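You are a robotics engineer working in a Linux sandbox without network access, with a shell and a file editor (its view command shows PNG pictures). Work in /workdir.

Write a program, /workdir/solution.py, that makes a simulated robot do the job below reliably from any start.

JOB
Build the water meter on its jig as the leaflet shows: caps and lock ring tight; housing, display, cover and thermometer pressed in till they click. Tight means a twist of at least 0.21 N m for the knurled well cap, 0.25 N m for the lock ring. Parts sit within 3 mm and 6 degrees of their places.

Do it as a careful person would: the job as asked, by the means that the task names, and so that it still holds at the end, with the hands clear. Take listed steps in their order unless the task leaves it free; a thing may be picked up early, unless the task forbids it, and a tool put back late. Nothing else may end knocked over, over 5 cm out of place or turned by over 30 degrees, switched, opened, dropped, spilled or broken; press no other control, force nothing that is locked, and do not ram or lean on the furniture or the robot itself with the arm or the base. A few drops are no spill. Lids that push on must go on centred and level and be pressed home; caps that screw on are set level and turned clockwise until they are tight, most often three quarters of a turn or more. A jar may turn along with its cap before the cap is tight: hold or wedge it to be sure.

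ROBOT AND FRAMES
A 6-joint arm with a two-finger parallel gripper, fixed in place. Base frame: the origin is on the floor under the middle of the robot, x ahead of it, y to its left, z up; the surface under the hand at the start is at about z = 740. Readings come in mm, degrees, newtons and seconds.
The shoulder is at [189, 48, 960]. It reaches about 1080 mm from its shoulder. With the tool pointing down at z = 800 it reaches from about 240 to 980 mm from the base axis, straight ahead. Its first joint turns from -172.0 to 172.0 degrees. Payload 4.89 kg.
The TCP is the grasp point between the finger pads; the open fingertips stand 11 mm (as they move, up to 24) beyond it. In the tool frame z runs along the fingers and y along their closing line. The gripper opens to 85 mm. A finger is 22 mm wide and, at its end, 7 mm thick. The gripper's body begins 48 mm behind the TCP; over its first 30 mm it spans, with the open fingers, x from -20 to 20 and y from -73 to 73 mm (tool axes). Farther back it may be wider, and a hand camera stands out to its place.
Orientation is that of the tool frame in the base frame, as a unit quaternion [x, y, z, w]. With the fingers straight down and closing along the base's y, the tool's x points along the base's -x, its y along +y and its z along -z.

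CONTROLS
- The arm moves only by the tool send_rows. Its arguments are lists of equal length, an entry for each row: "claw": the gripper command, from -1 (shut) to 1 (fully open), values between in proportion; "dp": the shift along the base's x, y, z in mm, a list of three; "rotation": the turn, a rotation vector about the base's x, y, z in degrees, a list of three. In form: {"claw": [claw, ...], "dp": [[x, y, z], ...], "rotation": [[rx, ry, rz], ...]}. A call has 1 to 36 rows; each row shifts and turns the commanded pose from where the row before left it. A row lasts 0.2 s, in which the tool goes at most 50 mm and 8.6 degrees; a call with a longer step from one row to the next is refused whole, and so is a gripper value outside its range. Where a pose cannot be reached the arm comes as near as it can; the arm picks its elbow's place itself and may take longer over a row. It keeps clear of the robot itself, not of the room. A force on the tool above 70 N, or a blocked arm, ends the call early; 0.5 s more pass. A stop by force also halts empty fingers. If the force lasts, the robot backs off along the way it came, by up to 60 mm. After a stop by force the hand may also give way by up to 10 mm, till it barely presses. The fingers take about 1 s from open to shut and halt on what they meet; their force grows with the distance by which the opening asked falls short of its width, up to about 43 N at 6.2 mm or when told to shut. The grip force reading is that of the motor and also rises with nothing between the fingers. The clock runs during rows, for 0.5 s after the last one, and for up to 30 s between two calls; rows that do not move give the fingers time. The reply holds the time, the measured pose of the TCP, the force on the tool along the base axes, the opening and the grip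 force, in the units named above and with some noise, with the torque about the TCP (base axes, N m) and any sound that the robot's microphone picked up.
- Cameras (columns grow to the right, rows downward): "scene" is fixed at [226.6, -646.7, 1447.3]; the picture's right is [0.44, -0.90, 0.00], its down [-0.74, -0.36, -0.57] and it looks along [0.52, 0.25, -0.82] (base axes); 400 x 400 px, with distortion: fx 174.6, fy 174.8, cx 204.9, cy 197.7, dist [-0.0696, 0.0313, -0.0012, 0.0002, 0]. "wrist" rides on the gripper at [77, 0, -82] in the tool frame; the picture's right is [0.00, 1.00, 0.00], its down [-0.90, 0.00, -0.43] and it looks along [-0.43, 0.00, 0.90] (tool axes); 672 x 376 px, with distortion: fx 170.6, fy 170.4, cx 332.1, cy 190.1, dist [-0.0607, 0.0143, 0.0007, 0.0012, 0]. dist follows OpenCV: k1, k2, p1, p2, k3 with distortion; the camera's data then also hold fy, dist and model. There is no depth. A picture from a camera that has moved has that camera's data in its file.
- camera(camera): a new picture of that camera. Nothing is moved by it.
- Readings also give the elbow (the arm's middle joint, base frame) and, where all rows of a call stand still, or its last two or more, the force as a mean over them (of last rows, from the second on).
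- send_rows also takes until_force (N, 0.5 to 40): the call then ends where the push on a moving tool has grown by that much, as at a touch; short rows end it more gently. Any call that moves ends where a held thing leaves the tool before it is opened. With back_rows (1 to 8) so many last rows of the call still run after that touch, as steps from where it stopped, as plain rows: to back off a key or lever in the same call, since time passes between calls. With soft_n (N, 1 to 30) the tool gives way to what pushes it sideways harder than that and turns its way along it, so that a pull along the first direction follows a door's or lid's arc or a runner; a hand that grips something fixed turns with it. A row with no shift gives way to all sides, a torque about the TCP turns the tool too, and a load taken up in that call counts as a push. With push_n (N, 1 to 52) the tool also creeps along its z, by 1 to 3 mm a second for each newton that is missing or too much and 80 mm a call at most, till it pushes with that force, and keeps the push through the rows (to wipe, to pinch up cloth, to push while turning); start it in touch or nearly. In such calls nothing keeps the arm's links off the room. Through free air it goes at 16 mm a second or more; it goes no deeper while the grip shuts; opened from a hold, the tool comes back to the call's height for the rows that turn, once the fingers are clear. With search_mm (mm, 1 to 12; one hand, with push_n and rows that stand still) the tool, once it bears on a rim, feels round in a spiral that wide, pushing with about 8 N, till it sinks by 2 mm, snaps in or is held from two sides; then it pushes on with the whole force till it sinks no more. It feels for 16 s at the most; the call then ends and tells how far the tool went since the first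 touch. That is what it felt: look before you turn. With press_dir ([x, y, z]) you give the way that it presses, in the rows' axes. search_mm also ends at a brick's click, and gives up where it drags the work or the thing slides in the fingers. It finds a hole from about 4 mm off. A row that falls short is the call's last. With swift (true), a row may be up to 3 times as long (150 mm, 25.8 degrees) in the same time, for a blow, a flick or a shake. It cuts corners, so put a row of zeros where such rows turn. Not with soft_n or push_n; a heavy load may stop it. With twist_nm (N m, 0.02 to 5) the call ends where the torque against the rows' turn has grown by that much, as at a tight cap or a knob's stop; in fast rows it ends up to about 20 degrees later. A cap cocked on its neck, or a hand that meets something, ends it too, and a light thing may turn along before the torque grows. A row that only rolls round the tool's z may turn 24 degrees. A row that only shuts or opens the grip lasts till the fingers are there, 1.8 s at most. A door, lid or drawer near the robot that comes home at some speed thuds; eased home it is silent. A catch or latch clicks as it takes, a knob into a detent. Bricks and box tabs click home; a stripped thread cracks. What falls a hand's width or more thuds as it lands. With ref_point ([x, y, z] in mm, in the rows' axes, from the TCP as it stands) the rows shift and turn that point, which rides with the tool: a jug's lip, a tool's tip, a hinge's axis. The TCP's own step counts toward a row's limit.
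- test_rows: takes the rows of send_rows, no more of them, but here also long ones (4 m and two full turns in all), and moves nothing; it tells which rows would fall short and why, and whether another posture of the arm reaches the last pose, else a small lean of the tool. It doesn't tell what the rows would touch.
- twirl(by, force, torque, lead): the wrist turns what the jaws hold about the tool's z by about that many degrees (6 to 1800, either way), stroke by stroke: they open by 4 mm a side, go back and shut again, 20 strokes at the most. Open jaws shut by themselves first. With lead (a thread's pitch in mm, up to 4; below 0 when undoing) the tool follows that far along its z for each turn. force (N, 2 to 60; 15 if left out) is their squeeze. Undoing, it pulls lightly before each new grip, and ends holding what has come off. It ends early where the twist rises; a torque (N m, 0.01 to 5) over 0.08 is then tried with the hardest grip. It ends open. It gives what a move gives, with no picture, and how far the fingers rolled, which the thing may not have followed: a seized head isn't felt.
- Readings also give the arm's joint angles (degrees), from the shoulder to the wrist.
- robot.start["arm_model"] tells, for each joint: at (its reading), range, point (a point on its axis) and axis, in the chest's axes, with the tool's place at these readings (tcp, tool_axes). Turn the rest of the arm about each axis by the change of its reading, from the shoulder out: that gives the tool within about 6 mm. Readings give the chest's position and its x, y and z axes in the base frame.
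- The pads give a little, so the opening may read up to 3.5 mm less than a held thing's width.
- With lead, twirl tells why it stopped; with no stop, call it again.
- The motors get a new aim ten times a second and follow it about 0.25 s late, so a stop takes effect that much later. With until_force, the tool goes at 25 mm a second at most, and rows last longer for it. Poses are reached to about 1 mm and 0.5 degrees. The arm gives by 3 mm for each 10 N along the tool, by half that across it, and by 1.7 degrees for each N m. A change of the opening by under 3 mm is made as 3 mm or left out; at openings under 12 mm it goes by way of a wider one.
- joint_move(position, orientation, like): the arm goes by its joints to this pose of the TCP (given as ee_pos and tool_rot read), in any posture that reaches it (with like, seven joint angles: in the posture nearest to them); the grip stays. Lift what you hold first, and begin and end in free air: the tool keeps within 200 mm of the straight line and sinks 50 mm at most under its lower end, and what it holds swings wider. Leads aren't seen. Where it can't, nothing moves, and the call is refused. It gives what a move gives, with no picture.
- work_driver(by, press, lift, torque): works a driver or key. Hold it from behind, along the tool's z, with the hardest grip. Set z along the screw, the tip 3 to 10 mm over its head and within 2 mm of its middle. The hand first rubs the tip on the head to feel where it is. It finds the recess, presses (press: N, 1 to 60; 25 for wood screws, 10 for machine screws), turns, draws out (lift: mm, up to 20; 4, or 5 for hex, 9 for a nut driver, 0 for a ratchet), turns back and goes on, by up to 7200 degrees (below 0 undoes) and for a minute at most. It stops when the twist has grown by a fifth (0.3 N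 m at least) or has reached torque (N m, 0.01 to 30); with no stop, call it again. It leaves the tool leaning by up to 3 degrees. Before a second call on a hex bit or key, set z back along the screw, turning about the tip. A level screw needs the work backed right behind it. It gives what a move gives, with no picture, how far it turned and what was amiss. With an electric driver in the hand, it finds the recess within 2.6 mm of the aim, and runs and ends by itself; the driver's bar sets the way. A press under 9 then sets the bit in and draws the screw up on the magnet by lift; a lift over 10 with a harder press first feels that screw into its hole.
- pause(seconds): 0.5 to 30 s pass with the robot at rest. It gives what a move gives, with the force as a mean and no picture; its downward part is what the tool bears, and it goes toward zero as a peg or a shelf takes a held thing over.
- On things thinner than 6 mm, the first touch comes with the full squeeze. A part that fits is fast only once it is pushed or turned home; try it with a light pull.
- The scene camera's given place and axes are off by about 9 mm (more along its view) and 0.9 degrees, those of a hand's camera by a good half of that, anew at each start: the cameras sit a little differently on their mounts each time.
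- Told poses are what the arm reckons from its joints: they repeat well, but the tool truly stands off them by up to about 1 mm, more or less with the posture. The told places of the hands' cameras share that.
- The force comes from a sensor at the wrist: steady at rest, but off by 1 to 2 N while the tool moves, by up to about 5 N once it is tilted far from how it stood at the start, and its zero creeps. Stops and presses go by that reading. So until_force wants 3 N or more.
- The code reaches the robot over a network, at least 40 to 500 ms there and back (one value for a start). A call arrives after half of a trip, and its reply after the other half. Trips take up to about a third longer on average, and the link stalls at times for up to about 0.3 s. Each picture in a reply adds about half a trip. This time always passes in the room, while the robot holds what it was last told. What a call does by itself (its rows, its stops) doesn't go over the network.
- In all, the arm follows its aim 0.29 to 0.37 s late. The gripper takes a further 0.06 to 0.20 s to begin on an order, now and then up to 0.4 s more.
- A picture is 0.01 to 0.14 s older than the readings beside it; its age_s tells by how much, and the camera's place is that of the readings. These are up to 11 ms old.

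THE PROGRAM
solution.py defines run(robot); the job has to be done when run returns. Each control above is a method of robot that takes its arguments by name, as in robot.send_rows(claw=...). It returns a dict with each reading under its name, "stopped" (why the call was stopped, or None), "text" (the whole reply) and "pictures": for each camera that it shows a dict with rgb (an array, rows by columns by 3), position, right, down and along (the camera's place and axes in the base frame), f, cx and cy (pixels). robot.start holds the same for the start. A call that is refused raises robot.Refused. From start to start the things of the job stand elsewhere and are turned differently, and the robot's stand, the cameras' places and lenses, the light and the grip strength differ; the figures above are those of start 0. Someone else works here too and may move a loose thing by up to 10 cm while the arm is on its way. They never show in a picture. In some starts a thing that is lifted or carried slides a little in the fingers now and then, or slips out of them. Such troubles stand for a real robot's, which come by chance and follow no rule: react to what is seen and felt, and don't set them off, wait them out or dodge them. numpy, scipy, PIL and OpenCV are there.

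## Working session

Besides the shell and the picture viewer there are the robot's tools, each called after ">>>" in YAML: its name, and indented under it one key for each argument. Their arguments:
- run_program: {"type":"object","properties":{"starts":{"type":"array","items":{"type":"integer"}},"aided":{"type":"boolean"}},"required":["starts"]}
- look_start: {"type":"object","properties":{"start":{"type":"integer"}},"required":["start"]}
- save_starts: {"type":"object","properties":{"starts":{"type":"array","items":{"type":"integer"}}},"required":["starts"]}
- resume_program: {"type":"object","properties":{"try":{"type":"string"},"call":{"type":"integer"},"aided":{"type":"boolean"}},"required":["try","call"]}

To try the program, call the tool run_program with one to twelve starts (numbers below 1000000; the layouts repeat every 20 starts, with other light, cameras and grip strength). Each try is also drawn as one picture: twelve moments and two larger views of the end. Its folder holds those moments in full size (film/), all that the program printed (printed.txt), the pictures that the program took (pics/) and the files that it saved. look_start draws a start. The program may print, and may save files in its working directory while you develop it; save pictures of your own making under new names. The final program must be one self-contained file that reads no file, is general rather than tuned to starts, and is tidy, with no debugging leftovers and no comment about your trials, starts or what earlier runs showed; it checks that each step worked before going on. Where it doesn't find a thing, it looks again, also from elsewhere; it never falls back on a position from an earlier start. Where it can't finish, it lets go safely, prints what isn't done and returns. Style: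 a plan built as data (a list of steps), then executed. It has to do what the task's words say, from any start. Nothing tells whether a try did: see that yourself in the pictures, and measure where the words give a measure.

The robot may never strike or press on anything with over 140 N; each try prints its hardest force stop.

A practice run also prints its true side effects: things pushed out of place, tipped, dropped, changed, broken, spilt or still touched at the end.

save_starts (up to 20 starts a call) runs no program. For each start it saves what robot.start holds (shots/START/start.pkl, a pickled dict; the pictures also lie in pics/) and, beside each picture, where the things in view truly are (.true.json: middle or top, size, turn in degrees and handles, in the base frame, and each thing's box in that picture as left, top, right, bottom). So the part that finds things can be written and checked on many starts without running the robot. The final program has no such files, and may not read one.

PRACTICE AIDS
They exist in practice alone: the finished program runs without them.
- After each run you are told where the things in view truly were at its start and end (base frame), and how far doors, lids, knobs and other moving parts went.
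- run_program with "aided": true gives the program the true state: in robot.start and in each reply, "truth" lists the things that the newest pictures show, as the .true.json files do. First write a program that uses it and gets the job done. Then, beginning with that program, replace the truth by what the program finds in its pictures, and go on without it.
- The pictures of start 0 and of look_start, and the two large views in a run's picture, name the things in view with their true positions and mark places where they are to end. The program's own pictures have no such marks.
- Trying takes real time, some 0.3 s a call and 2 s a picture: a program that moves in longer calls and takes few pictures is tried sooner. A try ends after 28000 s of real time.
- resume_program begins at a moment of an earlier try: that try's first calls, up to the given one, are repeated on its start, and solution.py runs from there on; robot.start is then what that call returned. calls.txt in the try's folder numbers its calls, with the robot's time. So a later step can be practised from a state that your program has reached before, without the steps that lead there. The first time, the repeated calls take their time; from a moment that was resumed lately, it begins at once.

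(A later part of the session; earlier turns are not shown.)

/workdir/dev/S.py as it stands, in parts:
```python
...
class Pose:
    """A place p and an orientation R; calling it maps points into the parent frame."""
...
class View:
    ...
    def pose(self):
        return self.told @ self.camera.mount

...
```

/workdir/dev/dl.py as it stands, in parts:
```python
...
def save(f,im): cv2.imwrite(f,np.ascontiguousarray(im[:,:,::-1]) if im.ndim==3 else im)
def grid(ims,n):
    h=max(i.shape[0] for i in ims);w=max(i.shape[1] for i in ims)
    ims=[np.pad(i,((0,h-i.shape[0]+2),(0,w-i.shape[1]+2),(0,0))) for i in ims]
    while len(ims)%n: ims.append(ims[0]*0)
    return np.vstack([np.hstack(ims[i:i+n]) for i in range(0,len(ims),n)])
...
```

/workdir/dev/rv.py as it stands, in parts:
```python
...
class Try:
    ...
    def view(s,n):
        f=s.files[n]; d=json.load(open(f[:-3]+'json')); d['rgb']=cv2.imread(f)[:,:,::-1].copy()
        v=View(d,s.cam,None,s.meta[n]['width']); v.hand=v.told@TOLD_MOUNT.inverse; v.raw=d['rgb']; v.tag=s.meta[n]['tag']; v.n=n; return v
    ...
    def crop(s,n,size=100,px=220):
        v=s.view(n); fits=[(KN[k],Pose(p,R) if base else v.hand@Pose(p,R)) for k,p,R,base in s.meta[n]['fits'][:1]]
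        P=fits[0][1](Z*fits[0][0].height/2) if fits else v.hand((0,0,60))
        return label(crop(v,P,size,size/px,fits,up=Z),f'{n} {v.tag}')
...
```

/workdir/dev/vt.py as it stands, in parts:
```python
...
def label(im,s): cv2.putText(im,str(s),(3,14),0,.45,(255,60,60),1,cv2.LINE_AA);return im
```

View /workdir/dev/a.png

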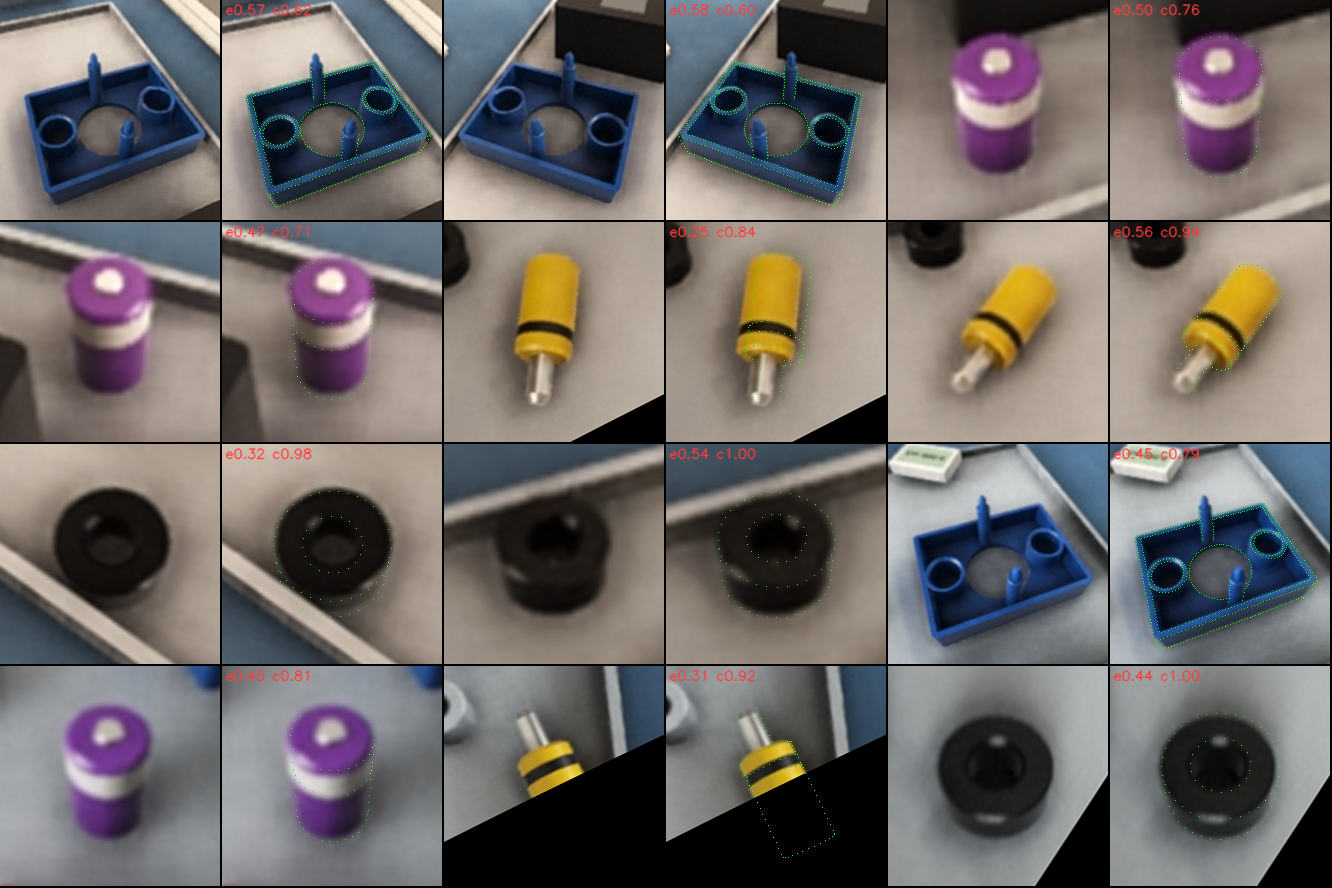

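```bash
cd /workdir/dev; python - <<'E'
from rv import *
ims=[]
for st,ns in ((1,(129,132,142)),(0,(126,148,151))):
  t=Try(15,st)
  for n in ns:
    v=t.view(n); k,p,R,base=t.meta[n]['fits'][0]; pose=Pose(p,R) if base else v.hand@Pose(p,R); P=pose(Z*19)
    up=pose.R[:,2]
    ims+=[label(crop(v,P,55,55/330,up=up),n),crop(v,P,55,55/330,[(THERMOMETER,pose)],up=up)]
dl.save('a.png',dl.grid(ims,4))
E
cat tune.py
```

```text
from vt import *
def escore(k,p,vs):
    _,_,o,q=map(np.concatenate,zip(*(v.edges(k,p,1.5) for v in vs)));return np.mean(q*np.exp(-0.5*(o/0.45)**2))
def tune(name,build,x,pose,vs,slack=STANDING):
    x=np.array(x,float);mk=lambda x:Kind(name,tuple(build(*map(float,x))))
    for st in (1,0.5,0.25,0.12):
        for rep in range(2):
            pose=fit(mk(x),pose,vs,slack,(1.5,1));best=escore(mk(x),pose,vs)
            for i in range(len(x)):
                for d in (st,-st,2*st,-2*st):
                    y=x.copy();y[i]+=d;s=escore(mk(y),pose,vs)
                    if s>best: best,x=s,y
    print(name,x,round(best,2),pose.p,round(pose.yaw,1),round(pose.tilt,1));return mk(x),pose
if __name__=='__main__':
    L=dl.loadlog(6)[1:];cam=Camera();cam.mount=Pose((-3.1,-1.1,-1.7),turn((-0.3,0.4,0.03)));V=mkviews(L,cam);T=lambda n:[v for v in V if v.tag==n]
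    tune('bell',lambda r,h,R,z1,z0,r0:(Solid((r,),(z1,h),edges='tsb'),Solid((R,),(z0,z1)),Solid((r0,),(0,z0),edges='b')),[13,30.5,24.5,11,3,22],Pose((812.8,-224.3,744)),T('bell'))
    tune('imp',lambda r,h,r2,h2:(Solid((r,),(12,h),edges='ts'),Solid((r2,),(h,h2),edges='s')),[5.7,45,3.3,52],Pose((811.5,-60.2,744)),T('impeller'))
    tune('cart',lambda r,h,z,b0,b1:(Solid((r,),(z,h)),Solid((r,),(b1,z),edges='bs'),Solid((r,),(b0,b1),edges='b'),Solid((r,),(0,b0),edges='bs')),[7.4,38,26,8,10],Pose((863,-102,744)),T('cart'))
    tune('housing',lambda h,a,b,f,r,ph,pr,pi,py,px,q,qh:(Solid((29,39),(0,h),hole=(a,b)),Solid((a,b),(0,f),edges='h',hole=(r,)),*both(Solid((pr,),(f,ph),edges='th',hole=(pi,),at=(0,py))),*both(Solid((q,),(f,qh),edges='ts',at=(px,0)))),[16.4,26.5,36.5,3,18,14,10,8,27,21.5,3,30],Pose((503,-519.3,744),yaw=-152),T('housing'))
    tune('board',lambda h,a,b,c,d,s,hx,hr:(Solid((25.4,34),(0,h),edges='t'),Solid((a,b),(h,s),hole=(c,d)),*both(Solid((hr,),(h,h+.01),edges='t',at=(hx,0)))),[2,16,8.7,13.5,6.2,11,21.5,2.4],Pose((333.9,-507.1,754),yaw=-135),T('board'))
    tune('disp',lambda z,a,b:(Solid((22,15),(z,17)),Solid((a,b),(17,17.01),edges='t')),[9,19,11],Pose((471.2,-406.7,744),yaw=-2),T('display'))
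    tune('cell',lambda r,h,a,b:(Solid((r,),(a,h)),Solid((r,),(b,a),edges='bs'),Solid((r,),(0,b),edges='bs')),[7,24,19,14],Pose((395.5,-328,740)),T('therm')+T('display'))
    d=np.array([np.cos(np.radians(112-90+0)),np.sin(np.radians(22)),0])
    v=T('therm');ps=[Pose((364,-356,747),turn(Z*a)@turn(Y*90))@Pose(-Z*19) for a in range(0,360,10)]
    p=max((fit(THERMOMETER,p,v,LOOSE,(5,3,2)) for p in ps),key=lambda p:match(THERMOMETER,p,v))
    k,p=tune('therm',lambda r,a,b,c,q,h:(Solid((r,),(a,h)),Solid((r,),(b,a),edges='bs'),Solid((r,),(c,b),edges='bs'),Solid((q,),(0,c),edges='sb')),[7,20,17,12,3,38],p,v,LOOSE);print(p(Z*19))
    ims=[crop(u,p(Z*19),60,.2,[(k,p)]) for u in v]
    k,p=tune('jig',lambda a,b,h,R,r,H,wx,wz,wr,sx,sz,sr,sR,cx,ca,cb,cz:(Solid((a,b),(0,h),edges='t'),Solid((R,),(14,H),edges='th',hole=(r,)),*both(Solid((11,),(40,wz),edges='h',hole=(wr,),at=(wx,0))),Solid((sR,),(40,sz),edges='th',hole=(sr,),at=(sx,0)),*both(Solid((ca,cb),(14,cz),edges='t',at=(cx,0))),*JIG.solids[7:]),[104.3,49.5,14,24.4,21,62.3,56,52,8.5,82,55,3.8,7.5,33,3.5,18,44],Pose((667.3,-336.2,740),yaw=-135),T('jig'))
    v=T('display')+T('magnet')+T('shield')+T('therm');h=propose(HOLDER.solids[0],v,Pose((420,-380,744)),(60,60),[0],1)[0]
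    k2,h=tune('holder',lambda r,h,q:(Solid((r,),(0,h),hole=(q,)),),[7,13,3.5],h,v)
    ims+=[crop(V[i],p((70,0,50)),70,.233,[(k,p)]) for i in (11,12)]
    dl.save('a.png',dl.grid(ims,4))
```

View /workdir/dev/a.png

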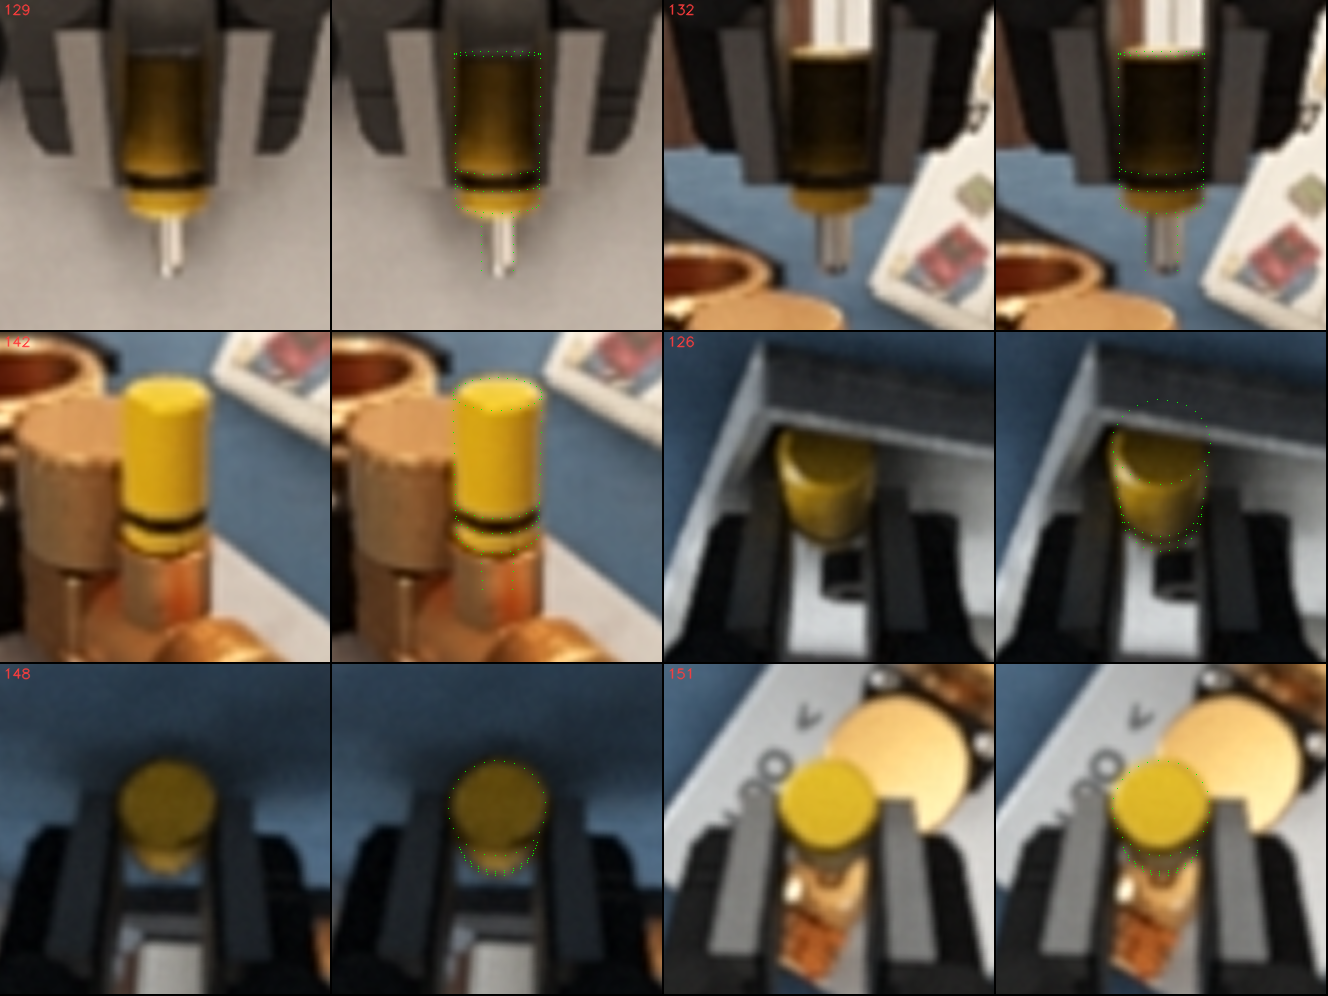

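```bash
cd /workdir; ls dev dev/src runs | head -120; wc -l dev/src/*.py
```

```text
dev:
S.py
__pycache__
a.png
b.png
ba.py
bench_test.py
build.sh
c.png
cal.pkl
cal_20.pk
cal_40.pk
cal_60.pk
collect.py
dl.py
e1.py
e2.py
e3.py
e4.py
e5.py
e6.py
leaf0.png
leaf1.png
leaf2.png
meas.py
o1.txt
o2.txt
pics.py
rb.py
rv.py
s.png
scene_0.pk
scene_1.pk
scene_11.pk
scene_12.pk
scene_13.pk
scene_14.pk
scene_15.pk
scene_17.pk
scene_19.pk
scene_3.pk
scene_4.pk
scene_5.pk
scene_7.pk
scene_8.pk
sheet.py
src
src_ctx2
t1.py
t2.py
t3.py
t4.py
t5.py
t6.py
t7.py
tr.py
tune.py
vt.py
w0.png
w1.png
xp.py

dev/src:
a_geometry.py
b_models.py
c_vision.py
d_scene.py
e_arm.py
f_grasps.py
g_fitter.py
h_plan.py

runs:
002_start1
003_start0
004_start20
005_start2
006_start2
007_start0
007_start1
007_start3
007_start4
007_start5
007_start7
008_start11
008_start12
008_start13
008_start14
008_start15
008_start17
008_start19
008_start8
009_start0
009_start20
010_start0
010_start20
010_start40
011_start0
011_start20
011_start40
012_start40
013_start40
014_start20
014_start60
015_start0
015_start1
  223 dev/src/a_geometry.py
  143 dev/src/b_models.py
  255 dev/src/c_vision.py
  209 dev/src/d_scene.py
  120 dev/src/e_arm.py
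  104 dev/src/f_grasps.py
  385 dev/src/g_fitter.py
   41 dev/src/h_plan.py
 1480 total
```

```bash
cd /workdir/dev; cat src/a_geometry.py src/b_models.py
```

```text
"""Builds the water meter on its jig, step by step as the leaflet shows.

Every thing is a model of a few cylinders and boxes. The models are fitted to the edges in
the wrist camera's pictures, which gives the camera's true mount, the place of each part, how
it lies in the fingers and whether it sits. Units are mm, degrees and newtons.
"""
from dataclasses import dataclass, field
from functools import cached_property, lru_cache
from itertools import product
from typing import NamedTuple

import cv2
import numpy as np
from scipy.ndimage import maximum_filter
from scipy.spatial.transform import Rotation

X, Y, Z = np.eye(3)
BENCH_Z = 740.0


class Trouble(Exception):
    """A step did not work out."""


# ---------------------------------------------------------------- poses and shapes

def unit(v):
    return v / (np.linalg.norm(v, axis=-1, keepdims=True) + 1e-12)


def wrap(angle, period=360):
    return (angle + period / 2) % period - period / 2


def heading(v):
    return np.degrees(np.arctan2(v[1], v[0]))


def turn(vector):
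    return Rotation.from_rotvec(vector, degrees=True).as_matrix()


def turn_of(matrix):
    return Rotation.from_matrix(matrix).as_rotvec(degrees=True)


def angle_between(a, b):
    return np.degrees(np.arccos(np.clip(unit(a) @ unit(b), -1, 1)))


class Pose:
    """A place p and an orientation R; calling it maps points into the parent frame."""

    def __init__(self, p=(0, 0, 0), R=None, yaw=0):
        self.p = np.array(p, float)
        self.R = turn(Z * yaw) if R is None else R

    def __call__(self, points):
        return np.asarray(points) @ self.R.T + self.p

    def __matmul__(self, other):
        return Pose(self(other.p), self.R @ other.R)

    def __sub__(self, shift):
        return Pose(self.p - shift, self.R)

    def __add__(self, shift):
        return Pose(self.p + shift, self.R)

    @cached_property
    def inverse(self):
        return Pose(-self.p @ self.R, self.R.T)

    @property
    def yaw(self):
        return heading(self.R[:, 0])

    @property
    def tilt(self):
        return angle_between(self.R[:, 2], Z)

    def turned(self, vector, about):
        return Pose(about + turn(vector) @ (self.p - about), turn(vector) @ self.R)


class Solid(NamedTuple):
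    """An upright cylinder (half = radius) or box (half = half sides), perhaps hollow.

    Paints name the colours of its top and its side. `edges` tells which of its edges show
    well: t(op), b(ottom), s(ides) and the h(ole's rim).
    """
    half: tuple
    z: tuple
    top: str = ""
    side: str = ""
    edges: str = "tbsh"
    hole: tuple = ()
    at: tuple = (0, 0)


@lru_cache(maxsize=None)
def loop(half, step):
    """Points round a circle or rectangle, with their outward normals."""
    if len(half) == 1:
        a = np.linspace(0, 2 * np.pi, max(12, int(2 * np.pi * half[0] / step)), endpoint=False)
        normals = np.c_[np.cos(a), np.sin(a), 0 * a]
        return normals * half[0], normals
    points, normals = [], []
    for k, sign in product((0, 1), (-1, 1)):
        for s in spaced(-half[1 - k], half[1 - k], step):
            normals.append(sign * (X, Y)[k])
            points.append(normals[-1] * half[k] + s * (Y, X)[k])
    return np.array(points), np.array(normals)


def spaced(low, high, step):
    count = max(1, round((high - low) / step))
    return low + (np.arange(count) + 0.5) * (high - low) / count


def inside(half, xy):
    if len(half) == 1:
        return np.linalg.norm(xy, axis=-1) < half[0]
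    return (np.abs(xy) < half).all(-1)


def slab(start, way, low, high):
    way = np.where(np.abs(way) < 1e-9, 1e-9, way)
    a, b = (low - start) / way, (high - start) / way
    return np.minimum(a, b), np.maximum(a, b)


def passage(half, start, way):
    """Where rays enter and leave an endless upright cylinder or box."""
    if len(half) == 2:
        enter, leave = slab(start, way, -np.array(half), np.array(half))
        return enter.max(1), leave.min(1)
    a, b = (way * way).sum(1) + 1e-12, (start * way).sum(1)
    root = np.sqrt(np.maximum(b * b - a * ((start * start).sum(1) - half[0] ** 2), 0))
    return (-b - root) / a, (-b + root) / a


def hidden(solids, points, eye):
    """Which points the solids hide from the eye."""
    way = unit(eye - points)
    result = np.zeros(len(points), bool)
    for solid in solids:
        start = points[:, :2] - solid.at
        enter, leave = passage(solid.half, start, way[:, :2])
        low, high = slab(points[:, 2], way[:, 2], *solid.z)
        enter, leave = np.maximum(np.maximum(enter, low), 0), np.minimum(leave, high)
        depth = leave - enter
        if solid.hole:
            hole_in, hole_out = passage(solid.hole, start, way[:, :2])
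            depth -= np.maximum(np.minimum(leave, hole_out) - np.maximum(enter, hole_in), 0)
        result |= depth > 0.3
    return result


def outline(solids, eye, step):
    """Points on the edges that the eye sees, with the edges' directions."""
    points, ways = [], []
    for solid in solids:
        middle = np.array([*solid.at, 0])
        for key, half, z in (("t", solid.half, solid.z[1]), ("b", solid.half, solid.z[0]),
                             ("h", solid.hole, solid.z[1])):
            if half and key in solid.edges:
                rim, normals = loop(half, step)
                points.append(rim + middle + Z * z)
                ways.append(normals[:, (1, 0, 2)] * (-1, 1, 0))
        if "s" not in solid.edges:
            continue
        if len(solid.half) == 2:
            feet = np.array(list(product((-1, 1), (-1, 1), (0,)))) * (*solid.half, 0)
        else:
            to_eye = (eye - middle)[:2]
            spread = np.arccos(min(1, solid.half[0] / (np.linalg.norm(to_eye) + 1e-9)))
            a = np.arctan2(to_eye[1], to_eye[0]) + np.array([-spread, spread])
            feet = np.c_[np.cos(a), np.sin(a), 0 * a] * solid.half[0]
        steep = np.linalg.norm(unit(eye - middle)[:2])
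        if steep > 0.2:
            for z in spaced(*solid.z, step / steep):
                points.append(feet + middle + Z * z)
                ways.append(np.tile(Z, (len(feet), 1)))
    points, ways = np.vstack(points), np.vstack(ways)
    seen = ~hidden(solids, points, eye)
    return points[seen], ways[seen]


@lru_cache(maxsize=None)
def skin(solids, step):
    """Points on the tops and sides of solids, with their normals and paints."""
    points, normals, paints = [], [], []
    for solid in solids:
        middle = np.array([*solid.at, 0])
        rim, outward = loop(solid.half, step)
        for z in spaced(*solid.z, step):
            points.append(rim + middle + Z * z)
            normals.append(outward)
            paints += [solid.side] * len(rim)
        inner = solid.hole[0] if solid.hole else 0
        for inset in spaced(0, min(solid.half) - min(solid.hole or (inner,)), step):
            ring = loop(tuple(h - inset for h in solid.half), step)[0]
            points.append(ring + middle + Z * solid.z[1])
            normals.append(np.tile(Z, (len(ring), 1)))
            paints += [solid.top] * len(ring)
    return np.vstack(points), np.vstack(normals), np.array(paints)


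def distance(solids, points):
    """How far each point lies outside the solids (negative within)."""
    result = np.full(points.shape[:-1], np.inf)
    for solid in solids:
        xy = points[..., :2] - solid.at
        if len(solid.half) == 1:
            sideways = np.linalg.norm(xy, axis=-1, keepdims=True) - solid.half[0]
        else:
            sideways = np.abs(xy) - solid.half
        upward = np.abs(points[..., 2:] - np.mean(solid.z)) - (solid.z[1] - solid.z[0]) / 2
        gap = np.concatenate([sideways, upward], -1)
        result = np.minimum(result, np.linalg.norm(np.maximum(gap, 0), axis=-1) + np.minimum(gap.max(-1), 0))
    return result


# ---------------------------------------------------------------- the things

class Hold(NamedTuple):
    """Where the pads can take a part: how high over its foot, and how wide it is there.

    They close along the part's y, unless `turn` turns the hand away from that.
    """
    level: float
    width: float
    turn: tuple = (0, 0, 0)


ALONG_X, ALONG_MINUS_X, ALONG_MINUS_Y, ENDWISE = (0, 0, -90), (0, 0, 90), (0, 0, 180), (90, 0, 0)
ON_SIDE, ON_END, UPSIDE_DOWN = (0, 90, 0), (90, 0, 0), (180, 0, 0)


@dataclass(frozen=True)
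class Kind:
    """A kind of thing: its solids (origin under its middle), the first being its telltale top."""
    name: str
    solids: tuple
    holds: tuple = ()           # the best first
    period: int = 0             # turn after which its shape is the same; 0 for a round thing
    marks: tuple = ()           # spots on its top that its print leaves brighter than their opposites
    stand: Solid = None         # what its tray has for it to stand on
    topples: tuple = (ON_SIDE, UPSIDE_DOWN)     # turns into the other ways in which it can rest
    stands: bool = True         # whether it stays upright on its foot

    @cached_property
    def height(self):
        return max(s.z[1] for s in self.solids)

    @cached_property
    def radius(self):
        return max(np.linalg.norm(s.half) + np.linalg.norm(s.at) for s in self.solids)

    def points(self, step=1.2):
        return skin(self.solids, step)[0]

    def resting(self, topple):
        """Its pose on level ground after that turn, with its middle over the origin."""
        pose = Pose(R=turn(topple))
        return pose - (*pose(Z * self.height / 2)[:2], pose(self.points())[:, 2].min())


def both(solid):
    return solid, solid._replace(at=tuple(-np.array(solid.at)))


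JIG = Kind("meter body jig", (
    Solid((104.3, 49.5), (0, 13.8), "light", edges="t"),
    Solid((24.3,), (14, 62.3), "brass", "brass", "th", (21,)),
    *both(Solid((11,), (40, 52), edges="h", hole=(8.3,), at=(56, 0))),
    Solid((7.9,), (40, 56.2), edges="th", hole=(3.8,), at=(81, 0)),
    *both(Solid((4.7, 19.7), (14, 44.3), edges="t", at=(33, 0))),
    *both(Solid((13, 13), (14, 42), "brass", "brass", "", at=(56, 0))),
    *both(Solid((35, 12), (18, 40), "brass", edges="", at=(68, 0))),
), period=360)
WHITE_TRAY = Kind("head parts tray", (
    Solid((135, 130), (0, 11), edges="t", hole=(132, 127)),
    Solid((132, 127), (0, 4), "light", edges="")), period=180)
DARK_TRAY = Kind("wet parts tray", (
    Solid((135, 130), (0, 11), edges="t", hole=(132, 127)),
    Solid((132, 127), (0, 4), "dark", edges="")), period=180)
HOLDER = Kind("thermometer holder", (Solid((7,), (0, 13), "grey", "grey", hole=(3.5,)),), topples=())
LEAFLET = Kind("leaflet", (Solid((212, 150), (-3, 0), "light", edges="t", at=(0, 150)),), period=360)
LEAFLET_LEAN = 63

STRAINER = Kind("mesh strainer", (Solid((7.5,), (0, 37.5), "grey", "dark", "ts"),),
                (Hold(33, 14.7), Hold(25, 14.7), Hold(15, 14.7), Hold(19, 37.5, ENDWISE)))
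CARTRIDGE = Kind("non-return cartridge", (
    Solid((7.4,), (26.5, 37.7), "blue", "blue"), Solid((7.4,), (0, 26.5), "", "grey", "bs")), STRAINER.holds)
CAP = Kind("knurled well cap", (Solid((15.1,), (0, 22.4), "brass", "brass"),),
           (Hold(17, 30.6), Hold(11, 30.6), Hold(11.2, 22.4, ENDWISE)))
CHAMBER = Kind("measuring chamber", (Solid((19.4,), (0, 38), "light", "grey", hole=(16.3,)),),
               (Hold(35, 38.4), Hold(22, 38.4), Hold(19, 38, ENDWISE)))
IMPELLER = Kind("impeller", (
    Solid((5.9,), (0, 44.3), "orange", "orange", "ts"), Solid((3.5,), (44.3, 53.5), "orange", "orange", "ts"),
    Solid((15,), (0, 20), edges="")), (Hold(40, 12), Hold(34, 12)), topples=((0, 105, 0),))
SEAL = Kind("bowl seal", (Solid((24.9,), (0, 5), "green", "green", hole=(20,)),), (Hold(5, 49.6),),
            stand=Solid((24,), (-10, 0)), topples=())
MAGNET = Kind("drive magnet", (Solid((9,), (0, 9), "dark", "dark", hole=(4.6,)),),
              (Hold(6, 17.2), Hold(4.5, 17.2)), topples=(ON_SIDE,))
BELL = Kind("sealing bell", (
    Solid((13.3,), (12.5, 30.5), "grey", "grey", "tbs"), Solid((22,), (5, 12.5), "grey", "grey", "ts"),
    Solid((25,), (0, 5), "grey", "grey")), (Hold(24, 26.9), Hold(2.5, 50)), topples=((0, 111, 0), UPSIDE_DOWN))
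LOCK_RING = Kind("lock ring", (Solid((29.3,), (0, 24), "brass", "brass", hole=(22.5,)),),
                 (Hold(19, 58.4), Hold(12, 58.4)))
SHIELD = Kind("shield ring", (Solid((16.7,), (0, 12.3), "grey", "grey", hole=(14.5,)),),
              (Hold(9, 33.4), Hold(6, 33.4)), topples=(ON_SIDE,))
HOUSING = Kind("head housing", (
    Solid((29, 39), (0, 16.2), "blue", "blue", hole=(26.5, 36.5)),
    Solid((26.5, 36.5), (0, 4), edges="h", hole=(17.5,)),
    *both(Solid((9.6,), (4, 15.5), "blue", edges="th", hole=(7.75,), at=(0, 27.5))),
    *both(Solid((3.3,), (4, 31), "", "blue", "s", at=(21.5, 0))),
    *both(Solid((1.8,), (31, 38), edges="", at=(21.5, 0)))),
    (Hold(9, 58, ALONG_X), Hold(12, 78)), 180, topples=(ON_SIDE, ON_END))
CELL = Kind("lithium cell", (
    Solid((7,), (21, 24), "purple", "purple", "ts"), Solid((7,), (16.4, 21), "", "grey", "bs"),
    Solid((7,), (0, 16.4), "", "purple", "bs")),
    (Hold(21.5, 14.3), Hold(16, 14.3), Hold(9, 14.3), Hold(12, 24.5, ENDWISE)))
BOARD = Kind("meter circuit board", (
    Solid((25.4, 34), (0, 2), "red", "red", "t"),
    Solid((16, 8.7), (2, 11), "dark", "dark", hole=(13.5, 5.9))),
    (Hold(9, 16.8),), 180, stand=Solid((25, 34), (-14, 0)), topples=())
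DISPLAY = Kind("display block", (
    Solid((22, 15), (9, 17), "pale", "grey"), Solid((13, 5.5), (0, 9), edges=""),
    Solid((18.8, 11), (17, 17.01), edges="t")),
    (Hold(14, 29.9), Hold(14, 29.9, ALONG_MINUS_Y), Hold(14, 44, ALONG_X), Hold(14, 44, ALONG_MINUS_X)),
    180, ((4.4, -1), (4.4, 0), (4.4, 1), (-9.7, 1.3)), topples=((37, 0, 0), ON_END, UPSIDE_DOWN))
COVER = Kind("head cover", (
    Solid((29, 39), (0, 40), "dark", "dark", "tbs"), Solid((19.7, 12.8), (40, 40.1), edges="t")),
    (Hold(29, 58, ALONG_X), Hold(29, 58, ALONG_MINUS_X), Hold(29, 78), Hold(29, 78, ALONG_MINUS_Y)),
    180, ((-12, 26), (-6, 26), (0, 26), (6, 26), (12, 26)), topples=(ON_SIDE, ON_END))
THERMOMETER = Kind("plug-in thermometer", (
    Solid((7,), (18.8, 37.5), "yellow", "yellow"), Solid((7,), (16, 18.8), "", "dark", "bs"),
    Solid((7,), (12.5, 16), "", "yellow", "bs"), Solid((2.7,), (0, 12.5), "", "grey", "s")),
    (Hold(28, 14), Hold(32, 14), Hold(23, 14), Hold(17, 14), Hold(5, 5.4)), topples=(ON_SIDE,), stands=False)


def tip_depth(width):
    """How far the fingertips stand beyond the TCP; the linkage swings them out as they shut."""
    return 24.5 - 57 + np.sqrt(57 ** 2 - (width / 2 - 5.5) ** 2)


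def hand_solids(width):
    """The gripper and its camera in the tool frame, whose z runs along the fingers."""
    tip, gap = tip_depth(width), width / 2
    return (*both(Solid((11, 3.5), (tip - 38, tip), at=(0, gap + 3.5))),
            *both(Solid((11, 7), (tip - 38, tip - 17), at=(0, gap + 7))),
            *both(Solid((19, 15), (tip - 75, tip - 38), at=(0, gap + 14))),
            Solid((20, gap + 31), (-80, -48)),
            Solid((47,), (-230, -70)),
            Solid((25, 50), (-112, -68), at=(77, 0)))


@lru_cache(maxsize=None)
def hand_points(width):
    solids = hand_solids(width)
    tips = [(x, side * (width / 2 + y), tip_depth(width)) for x, side, y in product((-11, 11), (-1, 1), (0, 7))]
    return np.vstack([tips, skin(solids[:2], 2.5)[0], skin(solids[2:], 6)[0]])
```

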